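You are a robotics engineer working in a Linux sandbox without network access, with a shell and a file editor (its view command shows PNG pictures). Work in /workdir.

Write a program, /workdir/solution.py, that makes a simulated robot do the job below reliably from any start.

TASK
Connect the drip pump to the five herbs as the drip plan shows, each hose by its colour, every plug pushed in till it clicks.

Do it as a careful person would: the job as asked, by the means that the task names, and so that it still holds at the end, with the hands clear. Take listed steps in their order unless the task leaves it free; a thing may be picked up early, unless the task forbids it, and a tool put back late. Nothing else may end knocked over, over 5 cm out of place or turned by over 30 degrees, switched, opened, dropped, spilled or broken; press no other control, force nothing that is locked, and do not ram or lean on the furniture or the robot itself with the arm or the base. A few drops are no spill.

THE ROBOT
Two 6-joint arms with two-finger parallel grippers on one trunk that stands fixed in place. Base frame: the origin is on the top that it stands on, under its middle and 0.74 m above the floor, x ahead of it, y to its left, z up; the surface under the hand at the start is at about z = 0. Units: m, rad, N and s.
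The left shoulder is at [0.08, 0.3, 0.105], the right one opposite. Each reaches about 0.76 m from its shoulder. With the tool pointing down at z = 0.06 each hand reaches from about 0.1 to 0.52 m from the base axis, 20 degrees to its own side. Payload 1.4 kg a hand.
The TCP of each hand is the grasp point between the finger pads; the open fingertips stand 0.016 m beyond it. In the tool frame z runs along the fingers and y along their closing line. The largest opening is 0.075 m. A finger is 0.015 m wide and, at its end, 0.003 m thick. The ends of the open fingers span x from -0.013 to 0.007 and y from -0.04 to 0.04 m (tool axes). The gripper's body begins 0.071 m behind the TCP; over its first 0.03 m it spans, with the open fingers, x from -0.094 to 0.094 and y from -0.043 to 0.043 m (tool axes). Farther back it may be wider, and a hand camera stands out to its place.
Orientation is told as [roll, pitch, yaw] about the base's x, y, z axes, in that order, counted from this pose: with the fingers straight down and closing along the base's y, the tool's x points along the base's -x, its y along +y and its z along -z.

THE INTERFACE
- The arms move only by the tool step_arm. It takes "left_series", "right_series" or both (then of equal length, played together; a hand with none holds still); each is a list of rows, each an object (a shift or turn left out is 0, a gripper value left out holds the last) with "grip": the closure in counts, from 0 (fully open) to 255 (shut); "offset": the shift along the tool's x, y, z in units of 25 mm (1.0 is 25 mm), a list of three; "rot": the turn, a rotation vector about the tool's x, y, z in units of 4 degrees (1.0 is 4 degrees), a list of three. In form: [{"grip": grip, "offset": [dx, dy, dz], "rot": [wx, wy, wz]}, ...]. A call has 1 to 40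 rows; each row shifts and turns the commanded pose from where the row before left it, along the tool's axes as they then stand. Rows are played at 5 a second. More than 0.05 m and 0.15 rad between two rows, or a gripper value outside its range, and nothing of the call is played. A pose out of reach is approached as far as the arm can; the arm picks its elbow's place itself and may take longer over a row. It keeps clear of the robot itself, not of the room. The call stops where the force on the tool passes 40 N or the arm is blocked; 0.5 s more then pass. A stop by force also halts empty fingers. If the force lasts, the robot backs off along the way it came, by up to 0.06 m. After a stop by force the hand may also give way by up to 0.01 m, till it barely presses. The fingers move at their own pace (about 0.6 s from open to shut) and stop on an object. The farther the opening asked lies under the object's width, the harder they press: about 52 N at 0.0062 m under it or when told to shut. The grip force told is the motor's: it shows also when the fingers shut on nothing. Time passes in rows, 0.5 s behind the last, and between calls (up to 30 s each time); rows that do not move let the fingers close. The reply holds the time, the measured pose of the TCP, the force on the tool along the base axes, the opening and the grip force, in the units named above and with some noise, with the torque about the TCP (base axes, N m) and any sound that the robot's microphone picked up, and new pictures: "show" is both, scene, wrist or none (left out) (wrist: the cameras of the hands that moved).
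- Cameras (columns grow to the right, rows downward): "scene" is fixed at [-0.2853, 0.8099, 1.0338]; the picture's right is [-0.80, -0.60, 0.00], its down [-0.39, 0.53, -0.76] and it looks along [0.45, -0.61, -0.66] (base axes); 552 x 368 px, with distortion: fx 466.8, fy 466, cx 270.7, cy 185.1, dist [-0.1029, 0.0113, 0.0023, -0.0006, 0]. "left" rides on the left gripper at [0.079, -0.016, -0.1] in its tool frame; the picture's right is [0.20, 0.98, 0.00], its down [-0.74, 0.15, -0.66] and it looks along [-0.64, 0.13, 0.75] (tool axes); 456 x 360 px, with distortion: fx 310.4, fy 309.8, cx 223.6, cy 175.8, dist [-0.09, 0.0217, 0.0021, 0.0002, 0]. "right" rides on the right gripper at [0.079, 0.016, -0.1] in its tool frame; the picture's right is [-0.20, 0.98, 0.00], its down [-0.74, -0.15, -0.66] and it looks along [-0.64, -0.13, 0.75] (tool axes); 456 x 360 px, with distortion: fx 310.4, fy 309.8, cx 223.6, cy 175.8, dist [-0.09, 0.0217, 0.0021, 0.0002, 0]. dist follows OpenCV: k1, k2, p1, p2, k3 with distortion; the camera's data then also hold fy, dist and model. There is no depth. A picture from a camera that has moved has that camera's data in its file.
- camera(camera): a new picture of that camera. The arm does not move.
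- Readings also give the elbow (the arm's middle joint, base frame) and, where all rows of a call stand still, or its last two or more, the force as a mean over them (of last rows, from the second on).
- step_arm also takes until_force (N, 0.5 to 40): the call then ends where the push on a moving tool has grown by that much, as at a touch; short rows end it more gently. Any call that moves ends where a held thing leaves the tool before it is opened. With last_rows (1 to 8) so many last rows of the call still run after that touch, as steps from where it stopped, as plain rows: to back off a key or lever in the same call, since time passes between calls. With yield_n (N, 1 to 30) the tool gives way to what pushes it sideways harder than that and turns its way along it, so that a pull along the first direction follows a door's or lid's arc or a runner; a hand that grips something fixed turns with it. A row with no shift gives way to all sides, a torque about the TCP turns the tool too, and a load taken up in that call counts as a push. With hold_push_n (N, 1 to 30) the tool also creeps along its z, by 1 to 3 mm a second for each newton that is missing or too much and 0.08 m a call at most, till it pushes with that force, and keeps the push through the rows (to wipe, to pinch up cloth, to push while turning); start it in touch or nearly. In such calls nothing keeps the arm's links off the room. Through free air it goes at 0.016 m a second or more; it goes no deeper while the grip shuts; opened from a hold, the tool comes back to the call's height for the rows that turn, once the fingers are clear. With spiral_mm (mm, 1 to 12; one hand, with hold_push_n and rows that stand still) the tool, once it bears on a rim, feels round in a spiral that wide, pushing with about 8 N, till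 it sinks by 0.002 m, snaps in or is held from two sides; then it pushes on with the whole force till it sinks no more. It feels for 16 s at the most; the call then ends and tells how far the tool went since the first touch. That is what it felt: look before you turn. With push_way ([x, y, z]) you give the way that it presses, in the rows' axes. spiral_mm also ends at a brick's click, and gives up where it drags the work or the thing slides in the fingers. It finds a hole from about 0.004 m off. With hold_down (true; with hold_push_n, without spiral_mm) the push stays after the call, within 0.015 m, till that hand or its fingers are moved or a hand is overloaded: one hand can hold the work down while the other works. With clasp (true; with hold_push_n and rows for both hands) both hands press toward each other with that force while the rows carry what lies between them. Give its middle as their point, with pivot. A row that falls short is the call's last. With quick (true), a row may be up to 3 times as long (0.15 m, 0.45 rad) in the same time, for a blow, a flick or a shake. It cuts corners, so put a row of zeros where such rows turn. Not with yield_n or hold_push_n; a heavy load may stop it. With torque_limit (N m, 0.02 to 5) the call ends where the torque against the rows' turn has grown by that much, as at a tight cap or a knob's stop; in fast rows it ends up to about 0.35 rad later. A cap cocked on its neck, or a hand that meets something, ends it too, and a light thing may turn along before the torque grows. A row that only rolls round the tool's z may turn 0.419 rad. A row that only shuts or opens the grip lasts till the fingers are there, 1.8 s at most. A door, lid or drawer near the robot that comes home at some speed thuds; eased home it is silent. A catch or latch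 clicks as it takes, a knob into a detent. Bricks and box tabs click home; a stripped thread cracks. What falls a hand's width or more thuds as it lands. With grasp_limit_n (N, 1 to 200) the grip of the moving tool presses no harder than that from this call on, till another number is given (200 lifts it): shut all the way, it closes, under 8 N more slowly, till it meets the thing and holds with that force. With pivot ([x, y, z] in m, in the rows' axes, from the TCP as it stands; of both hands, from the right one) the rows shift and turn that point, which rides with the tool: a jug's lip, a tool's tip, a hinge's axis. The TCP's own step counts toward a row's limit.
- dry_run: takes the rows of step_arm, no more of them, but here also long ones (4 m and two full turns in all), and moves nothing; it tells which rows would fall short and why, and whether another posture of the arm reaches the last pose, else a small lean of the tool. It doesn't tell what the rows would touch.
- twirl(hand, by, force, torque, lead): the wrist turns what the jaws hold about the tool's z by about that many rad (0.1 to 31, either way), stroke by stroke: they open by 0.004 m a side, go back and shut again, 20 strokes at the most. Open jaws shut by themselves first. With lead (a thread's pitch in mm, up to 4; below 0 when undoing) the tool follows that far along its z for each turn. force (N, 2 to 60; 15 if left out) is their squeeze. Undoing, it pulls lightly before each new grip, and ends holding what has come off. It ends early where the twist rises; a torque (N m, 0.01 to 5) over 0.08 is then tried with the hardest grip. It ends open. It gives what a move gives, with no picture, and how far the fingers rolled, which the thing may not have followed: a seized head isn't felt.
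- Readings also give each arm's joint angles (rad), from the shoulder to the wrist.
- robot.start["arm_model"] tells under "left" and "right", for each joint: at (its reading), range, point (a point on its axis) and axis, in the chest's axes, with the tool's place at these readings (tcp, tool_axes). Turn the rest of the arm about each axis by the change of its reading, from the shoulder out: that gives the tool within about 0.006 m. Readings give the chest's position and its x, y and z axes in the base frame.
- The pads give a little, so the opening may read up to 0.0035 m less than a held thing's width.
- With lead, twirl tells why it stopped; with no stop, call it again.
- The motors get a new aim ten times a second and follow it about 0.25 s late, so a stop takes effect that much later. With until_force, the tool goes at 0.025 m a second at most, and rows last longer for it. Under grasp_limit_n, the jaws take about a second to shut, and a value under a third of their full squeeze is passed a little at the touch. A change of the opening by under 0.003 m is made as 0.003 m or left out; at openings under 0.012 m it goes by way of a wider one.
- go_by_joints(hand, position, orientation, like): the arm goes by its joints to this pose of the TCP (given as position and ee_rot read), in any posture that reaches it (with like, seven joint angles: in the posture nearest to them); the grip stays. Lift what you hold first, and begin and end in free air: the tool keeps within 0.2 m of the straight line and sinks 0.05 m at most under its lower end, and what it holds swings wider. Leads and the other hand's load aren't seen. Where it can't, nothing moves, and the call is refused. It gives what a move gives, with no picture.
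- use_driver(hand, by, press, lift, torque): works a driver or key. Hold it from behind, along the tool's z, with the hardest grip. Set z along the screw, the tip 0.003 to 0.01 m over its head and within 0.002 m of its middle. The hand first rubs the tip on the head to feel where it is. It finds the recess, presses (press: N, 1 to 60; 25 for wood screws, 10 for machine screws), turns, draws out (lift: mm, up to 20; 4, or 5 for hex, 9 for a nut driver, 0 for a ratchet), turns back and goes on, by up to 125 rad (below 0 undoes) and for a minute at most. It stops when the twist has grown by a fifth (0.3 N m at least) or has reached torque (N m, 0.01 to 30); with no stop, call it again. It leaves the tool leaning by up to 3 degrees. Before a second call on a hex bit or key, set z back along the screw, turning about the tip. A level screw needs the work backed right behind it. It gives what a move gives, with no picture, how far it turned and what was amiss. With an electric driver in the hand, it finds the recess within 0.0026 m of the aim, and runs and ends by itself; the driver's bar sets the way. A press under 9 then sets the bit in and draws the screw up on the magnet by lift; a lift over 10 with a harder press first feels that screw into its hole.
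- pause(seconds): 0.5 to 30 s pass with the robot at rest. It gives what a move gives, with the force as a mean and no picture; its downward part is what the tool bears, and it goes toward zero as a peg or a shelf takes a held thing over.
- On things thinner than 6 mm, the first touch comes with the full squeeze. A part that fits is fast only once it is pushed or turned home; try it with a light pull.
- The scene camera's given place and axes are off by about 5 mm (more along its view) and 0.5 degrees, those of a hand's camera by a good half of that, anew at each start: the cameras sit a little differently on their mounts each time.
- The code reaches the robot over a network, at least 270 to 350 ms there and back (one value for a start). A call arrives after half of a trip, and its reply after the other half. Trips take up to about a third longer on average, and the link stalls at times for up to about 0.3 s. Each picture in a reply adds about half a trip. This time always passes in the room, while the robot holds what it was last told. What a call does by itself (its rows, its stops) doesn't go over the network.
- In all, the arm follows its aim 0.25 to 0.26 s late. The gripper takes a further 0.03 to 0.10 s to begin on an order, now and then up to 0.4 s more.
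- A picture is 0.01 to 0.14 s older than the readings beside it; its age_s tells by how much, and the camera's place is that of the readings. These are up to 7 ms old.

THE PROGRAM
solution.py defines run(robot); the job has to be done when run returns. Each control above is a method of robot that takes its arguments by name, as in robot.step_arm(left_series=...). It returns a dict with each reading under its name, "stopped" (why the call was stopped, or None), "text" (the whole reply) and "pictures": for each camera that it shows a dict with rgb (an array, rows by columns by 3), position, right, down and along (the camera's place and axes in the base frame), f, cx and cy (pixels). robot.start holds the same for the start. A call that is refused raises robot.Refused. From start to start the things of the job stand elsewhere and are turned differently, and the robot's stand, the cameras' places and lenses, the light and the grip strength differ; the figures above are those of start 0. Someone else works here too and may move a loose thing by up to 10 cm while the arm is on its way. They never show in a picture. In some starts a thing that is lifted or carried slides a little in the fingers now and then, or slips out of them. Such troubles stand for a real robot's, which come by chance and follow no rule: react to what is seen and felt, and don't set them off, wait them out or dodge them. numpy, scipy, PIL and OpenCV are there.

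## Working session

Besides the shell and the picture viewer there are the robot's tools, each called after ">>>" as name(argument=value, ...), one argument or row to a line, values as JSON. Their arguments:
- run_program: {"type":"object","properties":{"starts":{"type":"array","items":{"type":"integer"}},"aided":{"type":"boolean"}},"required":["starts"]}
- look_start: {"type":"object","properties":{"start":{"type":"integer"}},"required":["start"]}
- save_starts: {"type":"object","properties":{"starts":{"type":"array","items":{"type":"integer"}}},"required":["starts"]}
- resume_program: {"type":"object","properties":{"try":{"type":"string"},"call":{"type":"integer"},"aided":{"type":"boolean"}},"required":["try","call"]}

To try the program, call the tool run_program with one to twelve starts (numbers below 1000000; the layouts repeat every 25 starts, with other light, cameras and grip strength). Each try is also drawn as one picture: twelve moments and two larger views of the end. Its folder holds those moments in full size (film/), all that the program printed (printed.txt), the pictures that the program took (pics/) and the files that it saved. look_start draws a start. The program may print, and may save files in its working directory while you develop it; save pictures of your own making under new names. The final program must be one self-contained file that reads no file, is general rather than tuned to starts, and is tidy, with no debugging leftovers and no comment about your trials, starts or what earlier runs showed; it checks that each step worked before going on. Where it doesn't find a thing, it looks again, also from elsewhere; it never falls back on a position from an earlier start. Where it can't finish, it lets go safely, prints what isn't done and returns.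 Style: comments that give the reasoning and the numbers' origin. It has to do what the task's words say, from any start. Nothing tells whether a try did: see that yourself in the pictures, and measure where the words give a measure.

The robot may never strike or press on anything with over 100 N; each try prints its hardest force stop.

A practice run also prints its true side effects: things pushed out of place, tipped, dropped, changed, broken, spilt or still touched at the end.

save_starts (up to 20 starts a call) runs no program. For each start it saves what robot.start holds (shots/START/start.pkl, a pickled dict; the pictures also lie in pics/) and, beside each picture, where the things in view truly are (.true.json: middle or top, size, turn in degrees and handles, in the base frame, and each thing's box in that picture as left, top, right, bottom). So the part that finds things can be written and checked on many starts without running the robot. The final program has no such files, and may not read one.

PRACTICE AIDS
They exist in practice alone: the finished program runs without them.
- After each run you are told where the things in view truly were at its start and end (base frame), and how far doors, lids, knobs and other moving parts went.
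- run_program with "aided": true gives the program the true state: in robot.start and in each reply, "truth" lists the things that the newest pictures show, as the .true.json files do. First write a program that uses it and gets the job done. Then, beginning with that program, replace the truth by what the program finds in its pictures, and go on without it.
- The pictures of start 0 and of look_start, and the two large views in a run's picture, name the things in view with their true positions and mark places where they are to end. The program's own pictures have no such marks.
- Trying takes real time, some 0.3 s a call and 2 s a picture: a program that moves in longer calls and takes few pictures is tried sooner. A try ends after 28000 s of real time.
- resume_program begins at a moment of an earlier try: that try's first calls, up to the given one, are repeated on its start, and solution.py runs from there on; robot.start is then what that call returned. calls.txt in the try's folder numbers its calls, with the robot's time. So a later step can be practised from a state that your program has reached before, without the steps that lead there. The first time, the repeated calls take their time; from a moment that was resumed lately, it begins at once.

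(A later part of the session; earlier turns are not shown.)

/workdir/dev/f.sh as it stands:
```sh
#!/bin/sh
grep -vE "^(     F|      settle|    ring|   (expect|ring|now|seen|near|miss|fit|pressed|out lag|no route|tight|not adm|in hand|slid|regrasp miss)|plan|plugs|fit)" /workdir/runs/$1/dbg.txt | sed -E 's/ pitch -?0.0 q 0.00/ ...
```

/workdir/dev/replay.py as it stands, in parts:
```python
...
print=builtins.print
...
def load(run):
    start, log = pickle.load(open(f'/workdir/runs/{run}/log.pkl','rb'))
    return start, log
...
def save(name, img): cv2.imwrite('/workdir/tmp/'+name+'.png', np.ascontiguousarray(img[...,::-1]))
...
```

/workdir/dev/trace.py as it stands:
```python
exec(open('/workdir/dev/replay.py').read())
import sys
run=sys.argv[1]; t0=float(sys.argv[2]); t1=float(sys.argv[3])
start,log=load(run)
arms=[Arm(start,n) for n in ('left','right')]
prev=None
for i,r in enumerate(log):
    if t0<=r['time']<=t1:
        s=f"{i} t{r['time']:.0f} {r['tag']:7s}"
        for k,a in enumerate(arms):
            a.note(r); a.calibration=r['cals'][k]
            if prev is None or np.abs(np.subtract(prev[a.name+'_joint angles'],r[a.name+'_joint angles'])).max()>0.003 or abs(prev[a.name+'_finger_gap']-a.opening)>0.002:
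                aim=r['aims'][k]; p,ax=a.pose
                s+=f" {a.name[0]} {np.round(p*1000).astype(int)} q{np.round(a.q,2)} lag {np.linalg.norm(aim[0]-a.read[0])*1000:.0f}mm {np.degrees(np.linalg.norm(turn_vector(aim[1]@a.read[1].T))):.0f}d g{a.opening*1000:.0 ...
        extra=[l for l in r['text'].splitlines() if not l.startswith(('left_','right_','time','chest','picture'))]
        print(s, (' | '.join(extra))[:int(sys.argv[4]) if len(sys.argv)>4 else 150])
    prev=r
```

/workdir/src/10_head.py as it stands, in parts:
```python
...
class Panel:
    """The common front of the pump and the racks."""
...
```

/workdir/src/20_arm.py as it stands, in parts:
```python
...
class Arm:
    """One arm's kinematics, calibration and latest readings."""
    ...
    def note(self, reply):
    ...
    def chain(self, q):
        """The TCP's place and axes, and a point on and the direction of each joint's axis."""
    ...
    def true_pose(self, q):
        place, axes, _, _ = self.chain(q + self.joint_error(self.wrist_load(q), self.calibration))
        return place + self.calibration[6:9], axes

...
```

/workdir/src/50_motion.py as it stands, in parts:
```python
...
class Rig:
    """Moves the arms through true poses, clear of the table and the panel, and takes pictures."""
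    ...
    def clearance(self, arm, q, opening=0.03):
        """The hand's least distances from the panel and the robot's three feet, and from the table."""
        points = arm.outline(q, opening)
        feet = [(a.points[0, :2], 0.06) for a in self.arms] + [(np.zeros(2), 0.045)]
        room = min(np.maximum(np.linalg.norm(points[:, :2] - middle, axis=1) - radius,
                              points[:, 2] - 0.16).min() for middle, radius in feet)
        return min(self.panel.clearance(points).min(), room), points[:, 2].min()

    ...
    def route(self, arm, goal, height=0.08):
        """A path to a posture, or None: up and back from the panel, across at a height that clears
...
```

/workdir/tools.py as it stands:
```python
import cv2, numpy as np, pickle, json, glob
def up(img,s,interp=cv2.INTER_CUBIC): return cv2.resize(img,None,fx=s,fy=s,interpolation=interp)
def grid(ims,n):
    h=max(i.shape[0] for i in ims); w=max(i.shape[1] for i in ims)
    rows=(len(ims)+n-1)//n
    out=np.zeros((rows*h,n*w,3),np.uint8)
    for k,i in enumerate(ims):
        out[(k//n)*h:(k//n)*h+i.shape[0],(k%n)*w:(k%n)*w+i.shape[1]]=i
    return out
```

```bash
cd /workdir && dev/f.sh 030_start89 | grep -vE "^ (check|unclear|gap)" | cut -c1-118 | head -190
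```

```text
open 2 red t 114
 not found; hose ends at [405. -76. 3.] 78
 tug right red [373. -31. 3.] yaw 109 tilt 15.0 roll -12
 found red [ 287. -152. 8.] yaw -56 match 0.88 0.47 0.62 moved 150
socket 9 green t 221
 found green [ 286. -269. 8.] yaw -84 match 0.88 0.71 0.42 moved 25
 take right tilt 22.0 roll 0 onward green [ 270. -315. 8.] yaw -60 t 225
 spiral sank tip [7.2 0. 0.7] [7.6 0.3 1.7]
socket 4 green t 282
 found green [246. 103. 8.] yaw 88 match 0.89 0.48 0.73 moved 114
 take right tilt 41.0 roll 0 onward None t 290
 spiral None tip [-1.6 0.5 -5.3] [2. 6.1 2.4]
 spiral sank tip [ 5. -1.6 0.9] [6.5 2.4 4.8]
socket 6 red t 370
 found red [339. 249. 8.] yaw 65 match 0.90 0.45 0.44 moved 14
 take left tilt 41.0 roll 0 onward None t 378
 spiral None tip [ 6.9 -0.1 -0.6] [ 5. -1.9 2.4]
socket 2 red t 462
 found red [266. -76. 8.] yaw -82 match 0.90 0.61 0.48 moved 60
 take left tilt 41.0 roll 0 onward None t 466
 spiral sank tip [ 7.2 -0.2 1.3] [ 7. -0.1 -0.9]
socket 5 blue t 510
 found blue [225. 102. 8.] yaw 80 match 0.91 0.59 0.47 moved 38
 take left tilt 22.0 roll 0 rev hand over blue [240. 375. 8.] yaw 105 t 517
 found blue [237. 376. 8.] yaw 101 match 0.89 0.38 0.62 moved 3
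 take left tilt 22.0 roll 0 onward blue [210. 390. 8.] yaw 90 t 552
 spiral stopped in row 3 (left hand): the force on the tool passed its limit at 40 N (the readings are from after the 
socket 0 blue t 624
 found blue [219. 27. 8.] yaw -86 match 0.88 0.70 0.37 moved 95
 take left tilt 41.0 roll 0 onward None t 631
 spiral None tip [-2.2 12.4 -6.2] [2.4 8.9 0.3]
 spiral sank tip [6.2 1.4 0.9] [4. 0. 0.5]
socket 7 white t 711
 found white [240. 239. 8.] yaw 75 match 0.89 0.44 0.46 moved 406
 take left tilt 22.0 roll 0 onward white [225. 285. 8.] yaw 45 t 736
 spiral sank tip [ 9.1 0.5 -0.6] [3.9 0. 0.6]
socket 3 white t 797
 found white [ 132. -148. 8.] yaw -109 match 0.88 0.45 0.33 moved 25
 take left tilt 41.0 roll 0 onward None t 801
 spiral sank tip [ 3.7 -0.4 1.3] [ 7.2 -1. -1.4]
socket 8 yellow t 847
 found yellow [ 155. -314. 8.] yaw 90 match 0.90 0.97 0.00 moved 3
 take right tilt 22.0 roll 12 onward yellow [ 210. -240. 8.] yaw 75 t 878
Trying again: the yellow plug sits badly in the fingers.
 found yellow [ 390. -200. 8.] yaw -166 match 0.97 0.87 0.47 moved 49
 located yellow [ 379. -199. 20.] yaw -153 pitch -43.5 q 0.00 [0.91 0.91 0.92] ERR [-1. 3. 0.] pitch -3.5
 take right tilt 50.8 roll 0 rev hand over yellow [ 300. -210. 8.] yaw -45 t 935
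Trying again: the fingers did not close on the yellow plug alone.
 found yellow [ 396. -192. 8.] yaw -160 match 0.95 0.85 0.59 moved 11
 located yellow [ 388. -193. 20.] yaw -150 pitch -45.9 q 0.00 [0.91 0.94 0.92] ERR [ 0. 2. -1.] pitch -1.9
 take right tilt 53.2 roll 0 rev hand over yellow [ 285. -240. 8.] yaw -75 t 968
 found yellow [ 273. -247. 8.] yaw -107 match 0.72 0.66 0.27 moved 14
 located yellow [ 270. -248. 11.] yaw -106 pitch -1.4 q 0.00 [0.71 0.75 0.72] ERR [-1. -0. 3.] pitch -1.4
 take right tilt 22.0 roll 0 rev hand over yellow [ 285. -435. 8.] yaw -135 t 1017
Trying again: the right arm stopped in row 4 (right hand): the force on the tool passed its limit at 88 N (the reading
 found yellow [ 276. -245. 8.] yaw -140 match 0.91 0.32 0.34 moved 4
 located yellow [ 276. -243. 10.] yaw -140 pitch -0.3 q 0.00 [0.9 0.74 0.74] ERR [-1. 1. 2.] pitch -0.3
 take left tilt 41.0 roll 12 hand over yellow [ 255. -180. 8.] yaw -135 t 1066
 found yellow [ 259. -174. 8.] yaw -140 match 0.96 0.66 0.54 moved 7
 located yellow [ 253. -176. 14.] yaw -136 pitch -14.0 q 0.00 [0.92 0.91 0.91] ERR [-0. 1. 2.] pitch 0.0
 take left tilt 22.0 roll 0 hand over yellow [ 255. -180. 8.] yaw -135 t 1152
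 found yellow [ 264. -170. 8.] yaw -136 match 0.96 0.70 0.44 moved 14
 located yellow [ 259. -172. 14.] yaw -129 pitch -16.9 q 0.00 [0.92 0.9 0.9 ] ERR [1. 1. 2.] pitch -0.9
 take left tilt 24.1 roll 0 hand over yellow [ 255. -180. 8.] yaw -135 t 1243
 found yellow [ 259. -171. 8.] yaw -136 match 0.96 0.70 0.49 moved 10
 located yellow [ 254. -173. 14.] yaw -132 pitch -14.2 q 0.00 [0.92 0.91 0.91] ERR [0. 1. 2.] pitch -0.2
 take left tilt 22.0 roll 0 hand over yellow [ 255. -180. 8.] yaw -135 t 1328
 found yellow [ 260. -169. 8.] yaw -139 match 0.96 0.69 0.53 moved 12
 located yellow [ 254. -171. 14.] yaw -135 pitch -14.6 q 0.00 [0.92 0.91 0.9 ] ERR [0. 0. 2.] pitch 0.4
 take left tilt 26.4 roll 0 hand over yellow [ 255. -180. 8.] yaw -135 t 1411
 found yellow [ 259. -172. 8.] yaw -133 match 0.96 0.69 0.41 moved 9
 located yellow [ 254. -174. 14.] yaw -128 pitch -14.2 q 0.00 [0.92 0.91 0.9 ] ERR [-0. 1. 2.] pitch -1.2
 take left tilt 22.0 roll 0 hand over yellow [ 255. -180. 8.] yaw -135 t 1496
socket 1 yellow t 1546
 found yellow [114. 246. 8.] yaw 117 match 0.93 0.70 0.78 moved 98
 tug right yellow [149. 186. 3.] yaw 114 tilt 15.0 roll 0
 found yellow [144. 176. 8.] yaw 120 match 0.94 0.76 0.78 moved 7
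 take right tilt 41.0 roll 0 onward None t 1604
 spiral sank tip [4.9 0.1 2.1] [ 7.1 1.7 -1.4]
socket 9 green t 1686
socket 4 green t 1686
socket 6 red t 1686
socket 2 red t 1686
socket 5 blue t 1686
socket 0 blue t 1686
socket 7 white t 1686
socket 3 white t 1686
socket 8 yellow t 1686
 found yellow [ 267. -311. 8.] yaw -127 match 0.93 0.71 0.61 moved 131
 located yellow [ 262. -309. 12.] yaw -126 pitch -0.7 q 0.00 [0.91 0.9 0.91] ERR [-2. 1. 3.] pitch -0.7
 take right tilt 22.0 roll 0 rev hand over yellow [ 255. -180. 8.] yaw -120 t 1720
 found yellow [ 223. -261. 8.] yaw -133 match 0.94 0.68 0.50 moved 87
 located yellow [ 225. -261. 7.] yaw -135 pitch 1.3 q 0.00 [0.93 0.83 0.85] ERR [ 5. 0. -2.] pitch 5.3
 take left tilt 22.0 roll 12 hand over yellow [300. 210. 8.] yaw 75 t 1769
Trying again: the yellow plug does not lie where it can be taken like this.
 found yellow [ 223. -260. 8.] yaw -133 match 0.94 0.68 0.41 moved 1
 located yellow [ 224. -260. 8.] yaw -135 pitch 1.4 q 0.00 [0.93 0.8 0.84] ERR [ 4. 1. -1.] pitch 5.4
 take left tilt 41.0 roll 0 hand over yellow [300. 180. 8.] yaw 45 t 1812
Trying again: the yellow plug does not lie where it can be taken like this.
 found yellow [ 223. -261. 8.] yaw -133 match 0.95 0.68 0.58 moved 0
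 located yellow [ 224. -260. 8.] yaw -131 pitch -4.3 q 0.00 [0.93 0.81 0.84] ERR [ 4. 1. -1.] pitch -0.3
 tug right yellow [ 222. -136. 3.] yaw 104 tilt 15.0 roll 0
 found yellow [ 229. -224. 8.] yaw -116 match 0.95 0.70 0.41 moved 30
 located yellow [ 223. -224. 15.] yaw -110 pitch -7.9 q 0.00 [0.9 0.89 0.91] ERR [-1. 0. 5.] pitch -0.9
 take left tilt 33.1 roll 0 hand over yellow [ 255. -180. 8.] yaw -105 t 1901
Trying again: the fingers did not close on the yellow plug alone.
 found yellow [ 228. -245. 8.] yaw -127 match 0.94 0.74 0.13 moved 21
 located yellow [ 223. -241. 14.] yaw -124 pitch -4.2 q 0.00 [0.91 0.9 0.9 ] ERR [-1. 1. 5.] pitch -1.2
 take left tilt 36.8 roll 0 hand over yellow [ 255. -180. 8.] yaw -120 t 1989
Trying again: the yellow plug does not lie where it can be taken like this.
 found yellow [ 227. -249. 8.] yaw -127 match 0.95 0.70 0.20 moved 4
 located yellow [ 223. -249. 13.] yaw -125 pitch -2.7 q 0.00 [0.92 0.92 0.92] ERR [-1. 0. 4.] pitch -1.7
 tug right yellow [ 224. -150. 3.] yaw 113 tilt 15.0 roll 0
 tug right yellow [ 208. -111. 3.] yaw 105 tilt 15.0 roll 0
 found yellow [ 242. -222. 8.] yaw -110 match 0.65 0.80 0.41 moved 52
 located yellow [ 235. -223. 14.] yaw -104 pitch -7.8 q 0.00 [0.63 0.69 0.71] ERR [-1. -0. 4.] pitch -0.8
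 take right tilt 29.8 roll 0 rev hand over yellow [ 285. -330. 8.] yaw -120 t 2108
 found yellow [ 246. -304. 8.] yaw -141 match 0.94 0.74 0.52 moved 47
 located yellow [ 243. -304. 12.] yaw -140 pitch 0.5 q 0.00 [0.92 0.91 0.93] ERR [-1. 0. 4.] pitch 0.5
 take left tilt 41.0 roll 22 hand over yellow [300. 180. 8.] yaw 45 t 2162
Trying again: the fingers did not close on the yellow plug alone.
 found yellow [ 250. -308. 8.] yaw -135 match 0.94 0.71 0.53 moved 6
 located yellow [ 248. -307. 12.] yaw -135 pitch 0.5 q 0.00 [0.92 0.92 0.93] ERR [-2. 0. 4.] pitch 0.5
 take left tilt 41.0 roll 22 hand over yellow [300. 180. 8.] yaw 45 t 2227
Trying again: the left arm stopped in row 32 (left hand): the force on the tool passed its limit at 40 N (the readings
socket 1 yellow t 2266
 crept back
socket 9 green t 2349
socket 4 green t 2349
socket 6 red t 2349
socket 2 red t 2349
socket 5 blue t 2349
socket 0 blue t 2349
socket 7 white t 2349
socket 3 white t 2349
socket 8 yellow t 2349
 found yellow [ 276. -223. 8.] yaw -111 match 0.65 0.47 0.28 moved 79
 located yellow [ 275. -221. 11.] yaw -107 pitch -1.1 q 0.00 [0.67 0.85 0.92] ERR [1. 0. 2.] pitch 1.9
 take left tilt 22.0 roll 22 hand over yellow [300. 180. 8.] yaw 60 t 2376
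Trying again: the fingers did not close on the yellow plug alone.
 found yellow [ 248. -275. 8.] yaw -121 match 0.79 0.65 0.25 moved 59
 located yellow [ 247. -270. 10.] yaw -119 pitch -4.0 q 0.00 [0.75 0.93 0.92] ERR [0. 0. 2.] pitch -4.0
 take left tilt 22.0 roll 22 hand over yellow [300. 180. 8.] yaw 60 t 2432
Trying again: the left arm stopped in row 1 (left hand): the held thing left the tool; the commanded pose is now the m
 found yellow [418. 15. 8.] yaw -177 match 0.64 0.95 0.03 moved 203
 located yellow [349. 36. 50.] yaw -173 pitch -20.3 q 0.00 [0.43 0.46 0.42] ERR [-60. -4. -1.] pitch -21.3
 tug left yellow [331. 22. 3.] yaw 17 tilt 15.0 roll 0
 tug left yellow [298. 23. 3.] yaw 43 tilt 15.0 roll 0
Trying again: the left arm stopped in row 4 (left hand): the held thing left the tool; the commanded pose is now the m
 found yellow [303. -81. 8.] yaw 141 match 0.71 0.34 0.03 moved 149
 located yellow [303. -80. 10.] yaw 152 pitch 17.4 q 0.00 [0.7 0.36 0.59] ERR [130. -7. -11.] pitch -8.6
 take left tilt 4.6 roll 0 rev hand over yellow [ 180. -150. 8.] yaw 135 t 2585
Trying again: the yellow plug is not where it was seen.
 found yellow [299. -79. 8.] yaw -22 match 0.63 0.95 0.05 moved 4
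 located yellow [297. -74. 11.] yaw 127 pitch -5.7 q 0.00 [0.52 0.56 0.34] ERR [126. -0. -12.] pitch -31.7
 take right tilt 41.0 roll 0 onward None t 2637
Trying again: the yellow plug is not where it was seen.
 found yellow [168. -57. 8.] yaw 171 match 0.95 0.82 0.57 moved 132
 located yellow [174. -69. 24.] yaw -168 pitch 27.6 q 0.00 [0.88 0.92 0.93] ERR [1. 1. 4.] pitch 1.6
 tug left yellow [235. -57. 3.] yaw -171 tilt 15.0 roll 0
 tug left yellow [224. -64. 3.] yaw -6 tilt 15.0 roll 0
 found yellow [ 161. -163. 8.] yaw -137 match 0.76 0.31 0.51 moved 98
 located yellow [ 155. -153. 19.] yaw -107 pitch -27.0 q 0.00 [0.88 0.9 0.92] ERR [-1. 2. 6.] pitch -2.0
 take left tilt 14.0 roll 0 hand over yellow [ 270. -270. 8.] yaw -90 t 2737
 found yellow [314. -78. 8.] yaw -160 match 0.52 0.92 0.00 moved 197
 located yellow [ 262. -122. 64.] yaw -173 pitch -25.4 q 0.00 [0.37 0.37 0.38] ERR [-137. -70. 0.] pitch -55.4
 take left tilt 7.3 roll 12 hand over yellow [270. 120. 8.] yaw 60 t 2799
Trying again: the yellow plug is not where it was seen.
 found yellow [417. -41. 8.] yaw -162 match 0.53 0.88 0.86 moved 109
 located yellow [366. -64. 46.] yaw -143 pitch -23.9 q 0.00 [0.42 0.46 0.44] ERR [-32. -14. -17.] pitch -53.9
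 tug right yellow [337. 51. 3.] yaw 26 tilt 15.0 roll -12
 tug right yellow [325. 17. 3.] yaw 21 tilt 15.0 roll 0
Trying again: the fingers did not close on the yellow hose alone.
 found yellow [412. -65. 8.] yaw -121 match 0.68 0.87 0.14 moved 25
 located yellow [340. -81. 49.] yaw -149 pitch 19.3 q 0.00 [0.47 0.36 0.41] ERR [-62. -33. -18.] pitch -20.7
 tug right yellow [335. 53. 3.] yaw 22 tilt 15.0 roll -12
 tug right yellow [317. 20. 3.] yaw 19 tilt 15.0 roll 0
socket 1 yellow t 2928
Not done: the yellow hose has not clicked in at pot 4 from the left.
```

```bash
cd /workdir && python3 dev/trace.py 030_start89 1015 1042 60; grep -B14 -A2 "limit at 88" runs/030_start89/dbg.txt | cut -c1-170
```

```text
386 t1017 find    r [ 199 -535  189] q[-1.04 -0.18  1.74  1.12  1.56 -0.04] lag 5mm 2d g75 F[ 0  3 -3] right joints allow a turn about the tool's z of: [2.094, -2.
387 t1028 hover   r [ 270 -255   74] q[ 0.13 -0.3   2.28  0.94  1.24 -1.09] lag 3mm 1d g24 F[ 1 -1  2] right joints allow a turn about the tool's z of: [3.491, -0.
388 t1031 near    r [ 264 -254   39] q[ 0.14 -0.31  2.43  0.75  1.27 -0.89] lag 5mm 1d g24 F[0 0 2] right joints allow a turn about the tool's z of: [3.316, -1.
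389 t1033 near    r [ 266 -254   38] q[ 0.14 -0.32  2.44  0.73  1.28 -0.9 ] lag 7mm 2d g24 F[ 1 -2  5] right joints allow a turn about the tool's z of: [3.316, -1.
390 t1035 down    r [ 281 -251   30] q[ 0.13 -0.3   2.47  0.62  1.25 -0.91] lag 13mm 2d g23 F[-1  0  7] right joints allow a turn about the tool's z of: [3.316, -1.
391 t1036 down    r [ 280 -251   31] q[ 0.13 -0.3   2.47  0.62  1.25 -0.91] lag 1mm 0d g23 F[-2 -1  3] stops so far: 2, the hardest at 88 N
392 t1040 find    r [ 205 -256  149] q[ 0.28 -0.47  2.08  1.29  1.61  0.14] lag 2mm 1d g75 F[ 0 -1 -3] right joints allow a turn about the tool's z of: [2.094, -2.
393 t1042 find    r [ 208 -253  150] q[ 0.29 -0.45  2.07  1.29  1.61  0.15] lag 2mm 1d g75 F[-1 -3 -3] right joints allow a turn about the tool's z of: [2.094, -2.
   miss [1.2 0.2 0. ]
   gap 0.0
Trying again: the fingers did not close on the yellow plug alone.
  found yellow [ 396. -192.    8.] yaw -160 pitch 0.0 q 0.00 match 0.95 0.85 0.59 moved 11
  located yellow [ 388. -193.   20.] yaw -150 pitch -45.9 q 0.00 [0.91 0.94 0.92] ERR [ 0.  2. -1.] pitch -1.9
  take right seat [-0.9  0.  17.4] tilt 53.2 skew -0.0 roll 0 rev hand over yellow [ 285. -240.    8.] yaw -75 pitch 0.0 q 0.00 t 968
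   seen aloft yellow [ 389. -194.   20.] yaw -149 pitch -47.3 q 0.00 [0.88 0.95 0.91 0.95] ERR [ 1.  1. -1.] pitch -3.3
   miss [ 0.   0.4 -0.4]
   expect  seat [ 0.4  0.  17.4] tilt 6.3 skew 0.0 roll 0 rev gap 0.0141
  found yellow [ 273. -247.    8.] yaw -107 pitch 0.0 q 0.00 match 0.72 0.66 0.27 moved 14
  located yellow [ 270. -248.   11.] yaw -106 pitch -1.4 q 0.00 [0.71 0.75 0.72] ERR [-1. -0.  3.] pitch -1.4
  take right seat [-1.3  0.  13.4] tilt 22.0 skew -0.0 roll 0 rev hand over yellow [ 285. -435.    8.] yaw -135 pitch 0.0 q 0.00 t 1017
   seen ['yellow [ 271. -249.    8.] yaw -117 pitch 0.0 q 0.00']
      settle [ 3.3 -0.7 -1.5] [ 0.  -1.   0.2] [-0. -1.  2.]
Trying again: the right arm stopped in row 4 (right hand): the force on the tool passed its limit at 88 N (the readings are from after the stop); the commanded pose is no
   unclear [-0.12 -0.12 -0.03  0.12] [-140, -140, -140]
  found yellow [ 276. -245.    8.] yaw -140 pitch 0.0 q 0.00 match 0.91 0.32 0.34 moved 4
```

```bash
cd /workdir && cat dev/idx.py && python3 - <<'EOF'
exec(open('/workdir/dev/replay.py').read())
start,log=load('030_start89')
for i,r in enumerate(log):
    if 845<r['time']<925 and r['pictures']: print(i,round(r['time']),r['tag'],list(r['pictures']))
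for i in (387,388,389,390,391,392):
    print(i,[(t['centre'],t.get('tilt')) for t in log[i].get('truth',[]) if t['name']=='yellow plug'])
print(log[390]['text'][:1800])
EOF
```

```text
exec(open('/workdir/dev/replay.py').read())
import sys
start,log=load(sys.argv[1]); ims=[]
for i in map(int,sys.argv[2].split(',')):
    r=log[i]
    for name,p in r['pictures'].items():
        im=np.ascontiguousarray(p['rgb'][::-1,::-1])
        cv2.putText(im,f"{i} {r['tag']} {name[0]}",(5,15),0,0.5,(255,255,0),1); ims.append(im)
save('p',grid(ims,int(sys.argv[3]) if len(sys.argv)>3 else 4))
330 853 find ['left']
331 855 find ['left']
332 859 find ['left']
333 868 find ['left']
335 886 hover ['right']
338 890 near ['right']
352 916 low ['right']
387 [([0.159, 0.177, 0.008], 90), ([0.282, -0.251, 0.008], 90)]
388 [([0.159, 0.177, 0.008], 90), ([0.283, -0.25, 0.008], 90)]
389 [([0.159, 0.177, 0.008], 90), ([0.284, -0.25, 0.008], 90)]
390 [([0.154, 0.168, 0.008], 90), ([0.293, -0.249, 0.008], 90)]
391 [([0.154, 0.168, 0.008], 90), ([0.293, -0.249, 0.008], 90)]
392 [([0.153, 0.17, 0.008], 90), ([0.286, -0.247, 0.008], 90)]
time: 1035.0
left_position: [0.2054, 0.5487, 0.1919]
left_ee_rot: [-0.007, -0.464, 1.007]
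left_ft_force: [0.6, -0.8, -0.7]
left_mean force: [-1.0, -2.4, -2.38]
left_ft_torque: [0.01, 0.02, 0.0]
left_finger_gap: 0.075
left_grasp_force: 0.1
left_joint angles: [-1.051, -0.169, 0.0, 1.735, 1.114, 1.545, -0.038]
left_elbow: [0.0479, 0.2791, 0.3651]
right_position: [0.2921, -0.2498, 0.0307]
right_ee_rot: [-0.103, -0.463, 1.126]
right_ft_force: [-1.1, -0.3, 6.8]
right_mean force: [-3.61, -2.46, 24.02]
right_ft_torque: [0.06, -0.02, 0.02]
right_finger_gap: 0.023
right_grasp_force: 1.2
right_joint angles: [0.129, -0.3, 0.0, 2.473, 0.616, 1.25, -0.913]
right_elbow: [0.003, -0.3068, 0.357]
right joints allow a turn about the tool's z of: [3.316, -1.047]
chest position: [0.0001, 0.0002, 0.1049]
chest axes: [[1.0, 0.0, 0.0001], [0.0, 1.0, -0.0001], [-0.0001, 0.0001, 1.0]]
stops so far: 2, the hardest at 88 N
stopped in row 4 (right hand): the force on the tool passed its limit at 88 N (the readings are from after the stop); the commanded pose is now the measured one
```

```bash
cd /workdir && python3 dev/idx.py 030_start89 330,331,332,333,335,338,352,387 4
```

```text
(no output)
```

View /workdir/tmp/p.png

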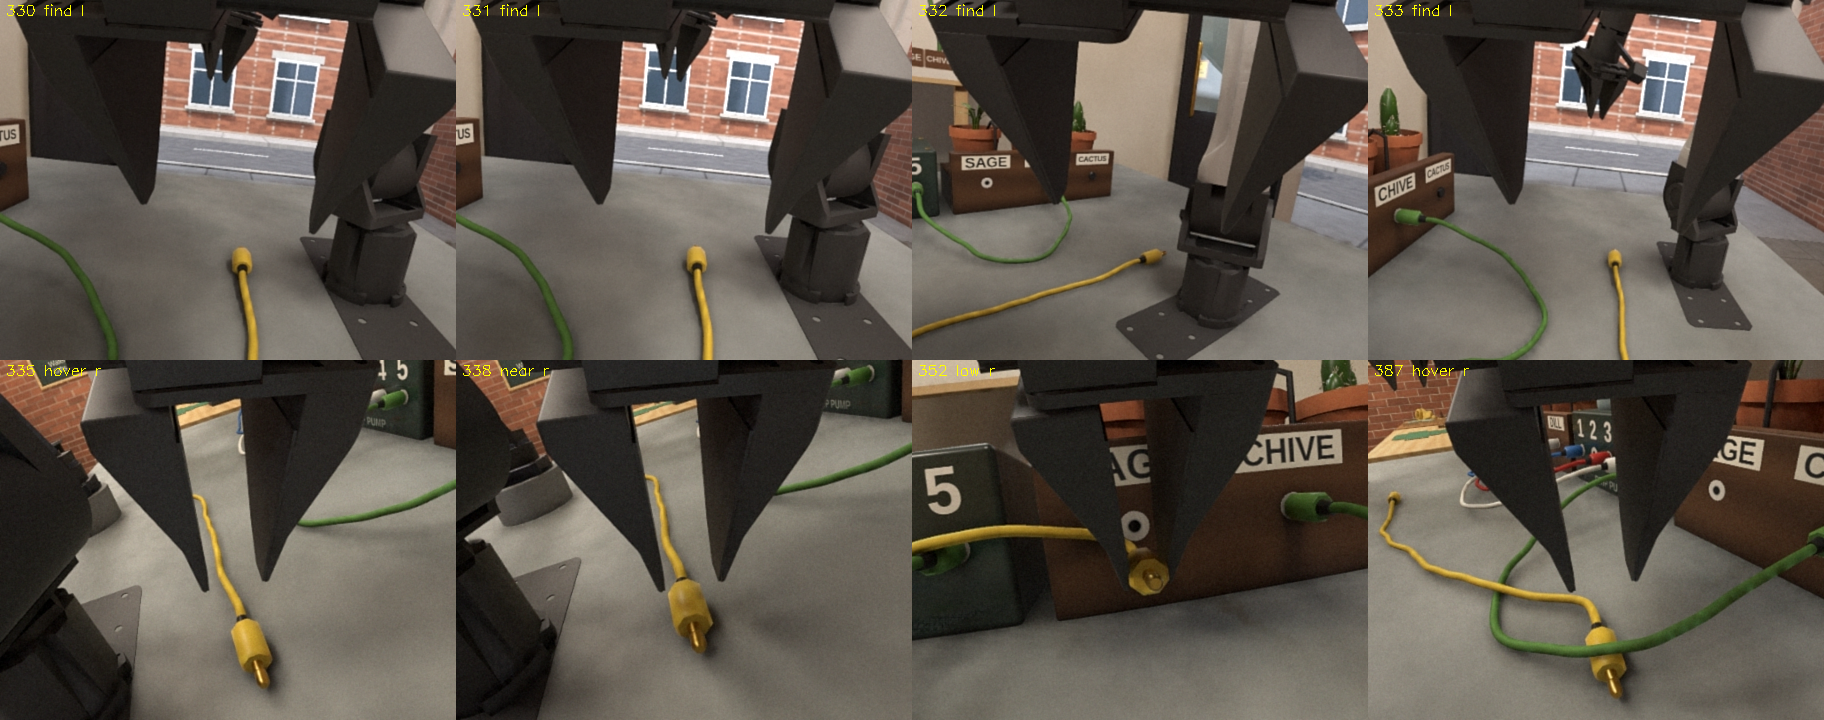

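```bash
cd /workdir && sed -i "s/('left_','right_','time','chest','picture')/('left','right','time','chest','picture','stops so')/" dev/trace.py && python3 dev/trace.py 030_start94 780 806 60; dev/f.sh 030_start94 | grep -B5 -A3 "limit at 60"; echo; python3 dev/trace.py 030_start96 700 730 60; grep -B12 -A6 "limit at 45" runs/030_start96/dbg.txt | cut -c1-150; grep -c "no clear way aside" runs/030_*/dbg.txt
```

```text
284 t787 spiral  l [405 181  69] q[0.39 0.05 2.07 0.46 1.76 0.23] lag 22mm 11d g14 F[-4  0 -2] the left tool went since the first touch: [0.0107, -0.0009, 
285 t788 spiral  l [404 180  69] q[0.39 0.05 2.06 0.47 1.76 0.23] lag 1mm 0d g14 F[-3  0  0] 
286 t789 push    l [401 180  65] q[ 0.42 -0.07  2.29  0.18  1.82  0.25] lag 6mm 2d g14 F[-2 -1  7] 
287 t791 push    l [400 179  65] q[ 0.42 -0.07  2.29  0.18  1.81  0.25] lag 7mm 2d g23 F[ 0  1 -1] 
288 t793 away    l [387 175  97] q[ 0.44 -0.16  2.24  0.32  1.81  0.26] lag 6mm 1d g23 F[ 0 -1 -3] 
289 t796 find    l [249   4 136] q[1.14 0.23 1.56 1.13 1.97 0.39] lag 154mm 23d g75 F[0 0 2] stopped in row 11 (left hand): the force on the tool passed 
290 t797 find    l [248   1 136] q[1.14 0.22 1.56 1.11 1.96 0.39] lag 4mm 1d g75 F[-2  4 -2] 
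291 t800 find    l [ 141 -101  152] q[1.34 0.55 0.99 1.42 1.63 0.51] lag 3mm 1d g75 F[-2  7 -3] 
292 t806 find    l [199 538 189] q[-1.06 -0.17  1.75  1.16  1.5  -0.12] lag 3mm 1d g75 F[-1 -2 -2] 
 unclear [-0.16 -0.16 -0.08 0.07] [-82, -82, -83]
 found blue [277. 95. 8.] yaw -83 match 0.83 0.47 0.27 moved 66
 take left tilt 41.0 roll 0 onward None t 731
 spiral sank tip [ 6.8 -1.8 -2.2] heard: snap [10.7 -0.9 2. ]
socket 8 yellow t 793
Trying again: the left arm stopped in row 11 (left hand): the force on the tool passed its limit at 60 N (the readings are from af
 found yellow [ 186. -216. 8.] yaw -85 match 0.90 0.40 0.33 moved 65
 located yellow [ 183. -210. 13.] yaw 93 pitch -5.1 q 0.00 [0.81 0.83 0.76] ERR [-2. 8. 5.] pitch -5.1
 take left tilt 22.0 roll 0 onward yellow [ 195. -195. 8.] yaw -90 t 828

237 t701 flat    l [301 -49  20] q[1.03 0.53 1.55 0.79 1.86 1.  ] lag 10mm 1d g16 F[ 1 -2  8] 
238 t702 shut    
239 t704 shut    
240 t705 shut    l [302 -51  27] q[1.03 0.53 1.53 0.82 1.86 1.  ] lag 9mm 1d g16 F[-1  1 -2] 
241 t706 shut    l [292 -48  25] q[1.18 0.41 1.78 0.57 2.19 1.06] lag 13mm 2d g16 F[0 1 2] 
242 t708 flat    l [295 -48  19] q[1.18 0.42 1.81 0.52 2.22 1.06] lag 10mm 1d g16 F[-2  1  6] 
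243 t710 shut    
244 t711 shut    l [296 -48  19] q[1.18 0.42 1.81 0.51 2.22 1.06] lag 10mm 1d g15 F[-2  0  8] 
245 t712 shut    l [297 -50  26] q[1.18 0.41 1.79 0.54 2.22 1.06] lag 9mm 1d g15 F[ 0  0 -3] 
246 t716 carry   l [375 108  82] q[ 0.56 -0.17  2.34  0.09  1.66  0.56] lag 76mm 20d g17 F[  0 -24  -1] 
247 t718 carry   l [376 107  82] q[ 0.55 -0.16  2.33  0.09  1.65  0.55] lag 77mm 20d g15 F[ -2 -23  -1] 
248 t720 low     l [383 102  77] q[ 0.53 -0.13  2.33  0.04  1.6   0.54] lag 161mm 44d g15 F[  0 -10   1] stopped in row 7 (left hand): the force on the tool passed i
249 t721 low     l [382  95  80] q[ 0.54 -0.13  2.33  0.02  1.57  0.56] lag 8mm 2d g15 F[ 1 -4  0] 
250 t724 put     l [334  83  46] q[ 0.86 -0.01  2.25  0.3   2.06  0.72] lag 8mm 2d g15 F[-1 -1  3] 
251 t725 put     l [337  82  29] q[0.86 0.03 2.3  0.2  2.07 0.72] lag 11mm 3d g15 F[-2  0  9] 
252 t727 put     l [340  78  32] q[0.86 0.02 2.29 0.18 2.07 0.72] lag 17mm 4d g23 F[-1  0  1] 
253 t728 put     
   unclear [-0.17 -0.17 -0.16] [47, 49]
  found red [268. -20.   8.] yaw 49 pitch 0.0 q 0.00 match 0.54 0.04 0.44 moved 8
  take left seat [-0.3  0.  13.9] tilt 7.3 skew 0.0 roll 0 onward red [315. -45.   8.] yaw 0 pitch 0.0 q 0.00 t 680
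   seen []
   fit  red [269. -19.   8.] yaw 58 pitch -1.6 q 0.43 ERR [1. 7. 0.] pitch -0.6
   near red [269. -19.   9.] yaw 59 pitch -1.1 q 0.44
   miss [ 1.8 -1.9 -1. ]
   expect  seat [ 0.2  0.  14.8] tilt 8.7 skew 0.0 roll 0 gap 0.0155
   pressed [-7.9 -4.   1.2] grip 5.3 F [ 1. -2.  9.] [(0.008, 90)]
   expect  seat [-1.8  0.  11.8] tilt 20.0 skew 0.0 roll 0 gap 0.0155
   pressed [-8.1 -2.7  1.5] grip 4.4 F [-2.  0.  7.] [(0.008, 90)]
   expect  seat [-2.   0.  14.6] tilt 40.7 skew 0.0 roll 0 gap 0.0152
Trying again: the left arm stopped in row 7 (left hand): the force on the tool passed its limit at 45 N (the readings are from after the stop); the co
Letting go where the hand is: the left arm fell short of its goal.
  found red [354. 136.   8.] yaw 45 pitch 0.0 q 0.00 match 0.90 0.54 0.52 moved 47
  located red [353. 136.  11.] yaw 47 pitch 3.6 q 0.00 [0.86 0.88 0.85] ERR [-3.  6.  2.] pitch -2.4
  take left seat [-0.4  0.  15.8] tilt 22.0 skew 0.0 roll 0 onward red [330. 150.   8.] yaw 30 pitch 0.0 q 0.00 t 742
   seen ['red [354. 137.   8.] yaw 51 pitch 0.0 q 0.00']
   fit  red [356. 138.   8.] yaw 50 pitch 4.4 q 0.46 ERR [-1.  9. -1.] pitch -1.6
runs/030_start75/dbg.txt:0
runs/030_start77/dbg.txt:0
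runs/030_start79/dbg.txt:0
runs/030_start81/dbg.txt:0
runs/030_start82/dbg.txt:0
runs/030_start83/dbg.txt:0
runs/030_start86/dbg.txt:10
runs/030_start89/dbg.txt:0
runs/030_start90/dbg.txt:0
runs/030_start94/dbg.txt:0
runs/030_start96/dbg.txt:0
runs/030_start98/dbg.txt:0
```

```bash
cd /workdir && python3 - <<'EOF'
exec(open('/workdir/dev/replay.py').read())
ims=[]
for run,t0,t1 in (('030_start94',770,812),('030_start96',672,745)):
    start,log=load(run)
    for i,r in enumerate(log):
        if t0<r['time']<t1:
            h=[l for l in r['text'].splitlines() if l.startswith('heard')]
            if h: print(run,i,h)
            for name,p in r['pictures'].items():
                im=np.ascontiguousarray(p['rgb'][::-1,::-1]); cv2.putText(im,f"{run[9:]} {i} {r['tag']} {name[0]} {r['time']:.0f}",(5,15),0,0.5,(255,255,0),1); ims.append(im)
    if run.endswith('94'):
        print(log[289]['text'][-400:])
        arm=Arm(start,'left'); arm.note(log[289]); print(np.round(arm.chain(arm.q)[2]*1000))
save('p',grid(ims[:8],4)); print(len(ims))
EOF
```

```text
030_start94 284 ['heard: snap']
w: [0.048, -0.2801, 0.365]
left joints allow a turn about the tool's z of: [2.618, -1.571]
chest position: [0.0001, 0.0001, 0.1048]
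chest axes: [[1.0, -0.0002, 0.0], [0.0002, 1.0, 0.0], [0.0, 0.0, 1.0]]
stops so far: 1, the hardest at 60 N
stopped in row 11 (left hand): the force on the tool passed its limit at 60 N (the readings are from after the stop); the commanded pose is now the measured one
[[ 60. 300.  64.]
 [ 69. 282. 105.]
 [ 93. 228. 362.]
 [198.  -1. 370.]
 [221. -52. 307.]
 [221. -18. 266.]]
10
```

View /workdir/tmp/p.png

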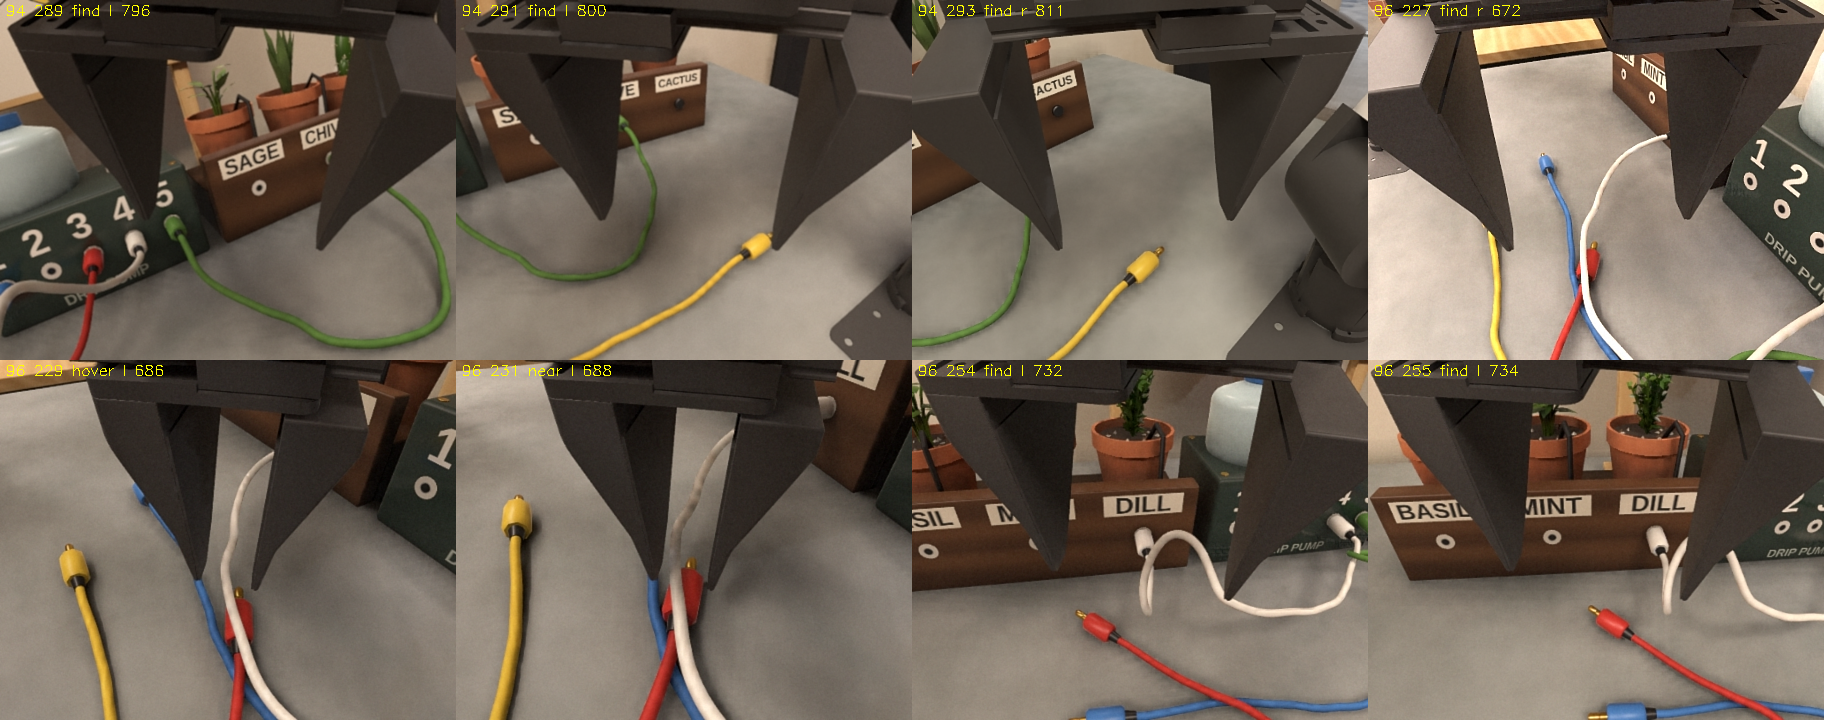

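```bash
cd /workdir && python3 - <<'EOF'
exec(open('/workdir/dev/replay.py').read())
start,log=load('030_start94')
for i in (283,287,288,289,290):
    print(i,[(t['name'][:-5],t['centre'],t['size']) for t in log[i].get('truth',[]) if t['name'] in('white hose','blue hose')])
class R:
    pass
R.start=start; R.Refused=Exception; R.dry_run=staticmethod(lambda **k:{'text':''})
rig=Rig(R); rig.panel=Panel(*log[288]['panel']); arm=rig.arms[0]; arm.calibration=log[288]['cals'][0]; arm.note(log[288]); arm.command=log[288]['commands'][0]; arm.aim=log[288]['aims'][0]
for q in rig.route(arm,log[289]['commands'][0]): print(np.round(arm.true_pose(q)[0]*1000),np.round(q,2),np.round(rig.clearance(arm,q,0.075),3))
EOF
dev/f.sh 030_start86 | grep -vE "^ (check|unclear|gap|spiral)" | cut -c1-118 | sed -n 1,110p
```

```text
open 7 white t 116
 found white [171. 344. 8.] yaw 99 match 0.87 0.59 0.56 moved 70
socket 6 red t 126
 found red [362. 304. 8.] yaw 91 match 0.90 0.53 0.55 moved 1
 take left tilt 22.0 roll -12 onward red [315. 375. 8.] yaw 75 t 129
socket 2 red t 205
 found red [339. -46. 8.] yaw -70 match 0.89 0.58 0.40 moved 21
 take left tilt 41.0 roll 0 onward None t 209
socket 9 green t 256
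 found green [ 304. -138. 8.] yaw -84 match 0.88 0.68 0.62 moved 2
 take right tilt 22.0 roll 0 rev hand over green [ 255. -330. 8.] yaw -90 t 272
 found green [ 235. -332. 8.] yaw -93 match 0.91 0.71 0.34 moved 20
 take right tilt 22.0 roll 0 onward green [ 210. -345. 8.] yaw -75 t 300
socket 4 green t 377
 found green [296. 111. 8.] yaw 61 match 0.52 0.59 0.89 moved 49
 take right tilt 41.0 roll 0 onward None t 416
Trying again: the right arm stopped in row 18 (right hand): the held thing left the tool; the commanded pose is now th
 found green [217. 81. 8.] yaw 77 match 0.82 0.38 0.57 moved 193
 located green [219. 76. 12.] yaw 76 pitch -1.5 q 0.00 [0.8 0.86 0.9 ] ERR [ 1. -5. 3.] pitch -0.5
 take right tilt 22.0 roll 0 onward green [180. 75. 8.] yaw 90 t 459
socket 5 blue t 530
 found blue [267. 240. 8.] yaw 83 match 0.92 0.35 0.46 moved 13
 take left tilt 22.0 roll 0 onward blue [300. 240. 8.] yaw 45 t 541
socket 0 blue t 637
 found blue [216. 72. 8.] yaw -93 match 0.88 0.70 0.35 moved 105
 take left tilt 41.0 roll 0 onward None t 644
socket 7 white t 723
 found white [174. 365. 8.] yaw 93 match 0.81 0.14 0.28 moved 21
Trying again: the right arm has no clear way aside.
socket 3 white t 839
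 found white [ 255. -104. 8.] yaw -64 match 0.73 0.44 0.22 moved 28
 take left tilt 41.0 roll 0 onward None t 858
Trying again: something keeps the fingers off the white plug.
 found white [ 266. -130. 8.] yaw -66 match 0.86 0.43 0.78 moved 28
 located white [ 264. -128. 11.] yaw -65 pitch -2.6 q 0.00 [0.86 0.88 0.79] ERR [-2. -6. 3.] pitch -2.6
 take left tilt 22.0 roll 0 onward white [ 300. -135. 8.] yaw -60 t 889
socket 8 yellow t 947
 found yellow [ 140. -277. 8.] yaw 85 match 0.87 0.96 0.00 moved 4
 tug right yellow [ 142. -216. 3.] yaw 98 tilt 15.0 roll 12
Trying again: the right arm stopped in row 4 (right hand): the force on the tool passed its limit at 40 N (the reading
 found yellow [ 140. -276. 8.] yaw 85 match 0.86 0.95 0.00 moved 1
 located yellow [ 140. -274. 6.] yaw 92 pitch -32.8 q 0.00 [0.76 0.75] ERR [-5. -1. -3.] pitch -32.8
 take right tilt 0.0 roll 22 onward yellow [ 195. -195. 8.] yaw 90 t 1053
Trying again: the yellow plug is not where it was seen.
 found yellow [ 140. -277. 8.] yaw 87 match 0.88 0.97 0.00 moved 0
 located yellow [ 140. -274. 7.] yaw 93 pitch -33.2 q 0.00 [0.77 0.74] ERR [-5. -1. -3.] pitch -33.2
 take right tilt 0.0 roll 30 onward yellow [ 195. -195. 8.] yaw 90 t 1100
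Trying again: the yellow plug sits badly in the fingers.
 found yellow [ 397. -167. 8.] yaw -147 match 0.97 0.81 0.69 moved 61
 located yellow [ 390. -166. 14.] yaw -133 pitch -24.0 q 0.00 [0.91 0.94 0.96] ERR [-3. -6. 1.] pitch -6.0
 take right tilt 46.0 roll 12 rev hand over yellow [ 285. -210. 8.] yaw -75 t 1170
 found yellow [ 255. -214. 8.] yaw -140 match 0.94 0.67 0.22 moved 30
 located yellow [ 253. -215. 11.] yaw -140 pitch 0.4 q 0.00 [0.93 0.92 0.93] ERR [-2. -7. 2.] pitch 0.4
 take left tilt 41.0 roll 0 onward None t 1219
Trying again: the left arm fell short of its goal.
 found yellow [ 257. -215. 8.] yaw -140 match 0.94 0.70 0.20 moved 2
 located yellow [ 253. -215. 11.] yaw -140 pitch 0.3 q 0.00 [0.92 0.92 0.92] ERR [-2. -8. 3.] pitch 0.3
 take left tilt 22.0 roll 12 onward yellow [ 255. -210. 8.] yaw -120 t 1266
socket 1 yellow t 1334
 found yellow [138. 168. 8.] yaw 111 match 0.94 0.78 0.69 moved 25
 take right tilt 41.0 roll 0 onward None t 1344
socket 6 red t 1458
socket 2 red t 1458
socket 9 green t 1458
socket 4 green t 1458
socket 5 blue t 1458
socket 0 blue t 1458
socket 7 white t 1458
 found white [133. 232. 8.] yaw 99 match 0.63 0.00 0.44 moved 76
 located white [140. 218. 19.] yaw 97 pitch -23.4 q 0.00 [0.53 0.56] ERR [-1. -4. 9.] pitch -23.4
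 tug left white [145. 176. 3.] yaw -100 tilt 15.0 roll 0
 found white [139. 163. 8.] yaw 90 match 0.91 0.65 0.55 moved 21
Trying again: the right arm fell short of its goal.
 found white [140. 164. 8.] yaw 90 match 0.86 0.66 0.64 moved 1
 located white [136. 160. 15.] yaw 90 pitch -2.4 q 0.00 [0.8 0.82 0.8 ] ERR [ 1. -4. 7.] pitch -2.4
 take left tilt 9.7 roll 12 rev hand over white [270. 375. 8.] yaw 120 t 1588
 found white [252. 303. 8.] yaw 79 match 0.91 0.51 0.53 moved 74
 located white [250. 303. 12.] yaw 77 pitch -2.1 q 0.00 [0.88 0.8 0.86] ERR [ 2. -3. 3.] pitch -2.1
 take left tilt 41.0 roll 0 onward None t 1634
Trying again: the white plug sits badly in the fingers.
 found white [334. 244. 8.] yaw 44 match 0.88 0.49 0.53 moved 36
 located white [326. 243. 19.] yaw 42 pitch -6.5 q 0.00 [0.86 0.77 0.89] ERR [ 2. -4. 2.] pitch -3.5
 take left tilt 15.5 roll 0 onward white [270. 375. 8.] yaw 60 t 1719
Trying again: the left arm stopped in row 1 (left hand): the force on the tool passed its limit at 40 N (the readings 
 found white [334. 245. 8.] yaw 42 match 0.88 0.48 0.40 moved 1
 located white [327. 245. 17.] yaw 39 pitch -7.9 q 0.00 [0.87 0.78 0.9 ] ERR [ 2. -5. 2.] pitch -3.9
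 take left tilt 14.1 roll 0 onward white [255. 330. 8.] yaw 60 t 1755
socket 3 white t 1820
socket 8 yellow t 1820
socket 1 yellow t 1820
All five hoses are connected as the plan shows.Traceback (most recent call last):
  File "<stdin>", line 4, in <module>
KeyError: 'size'
```

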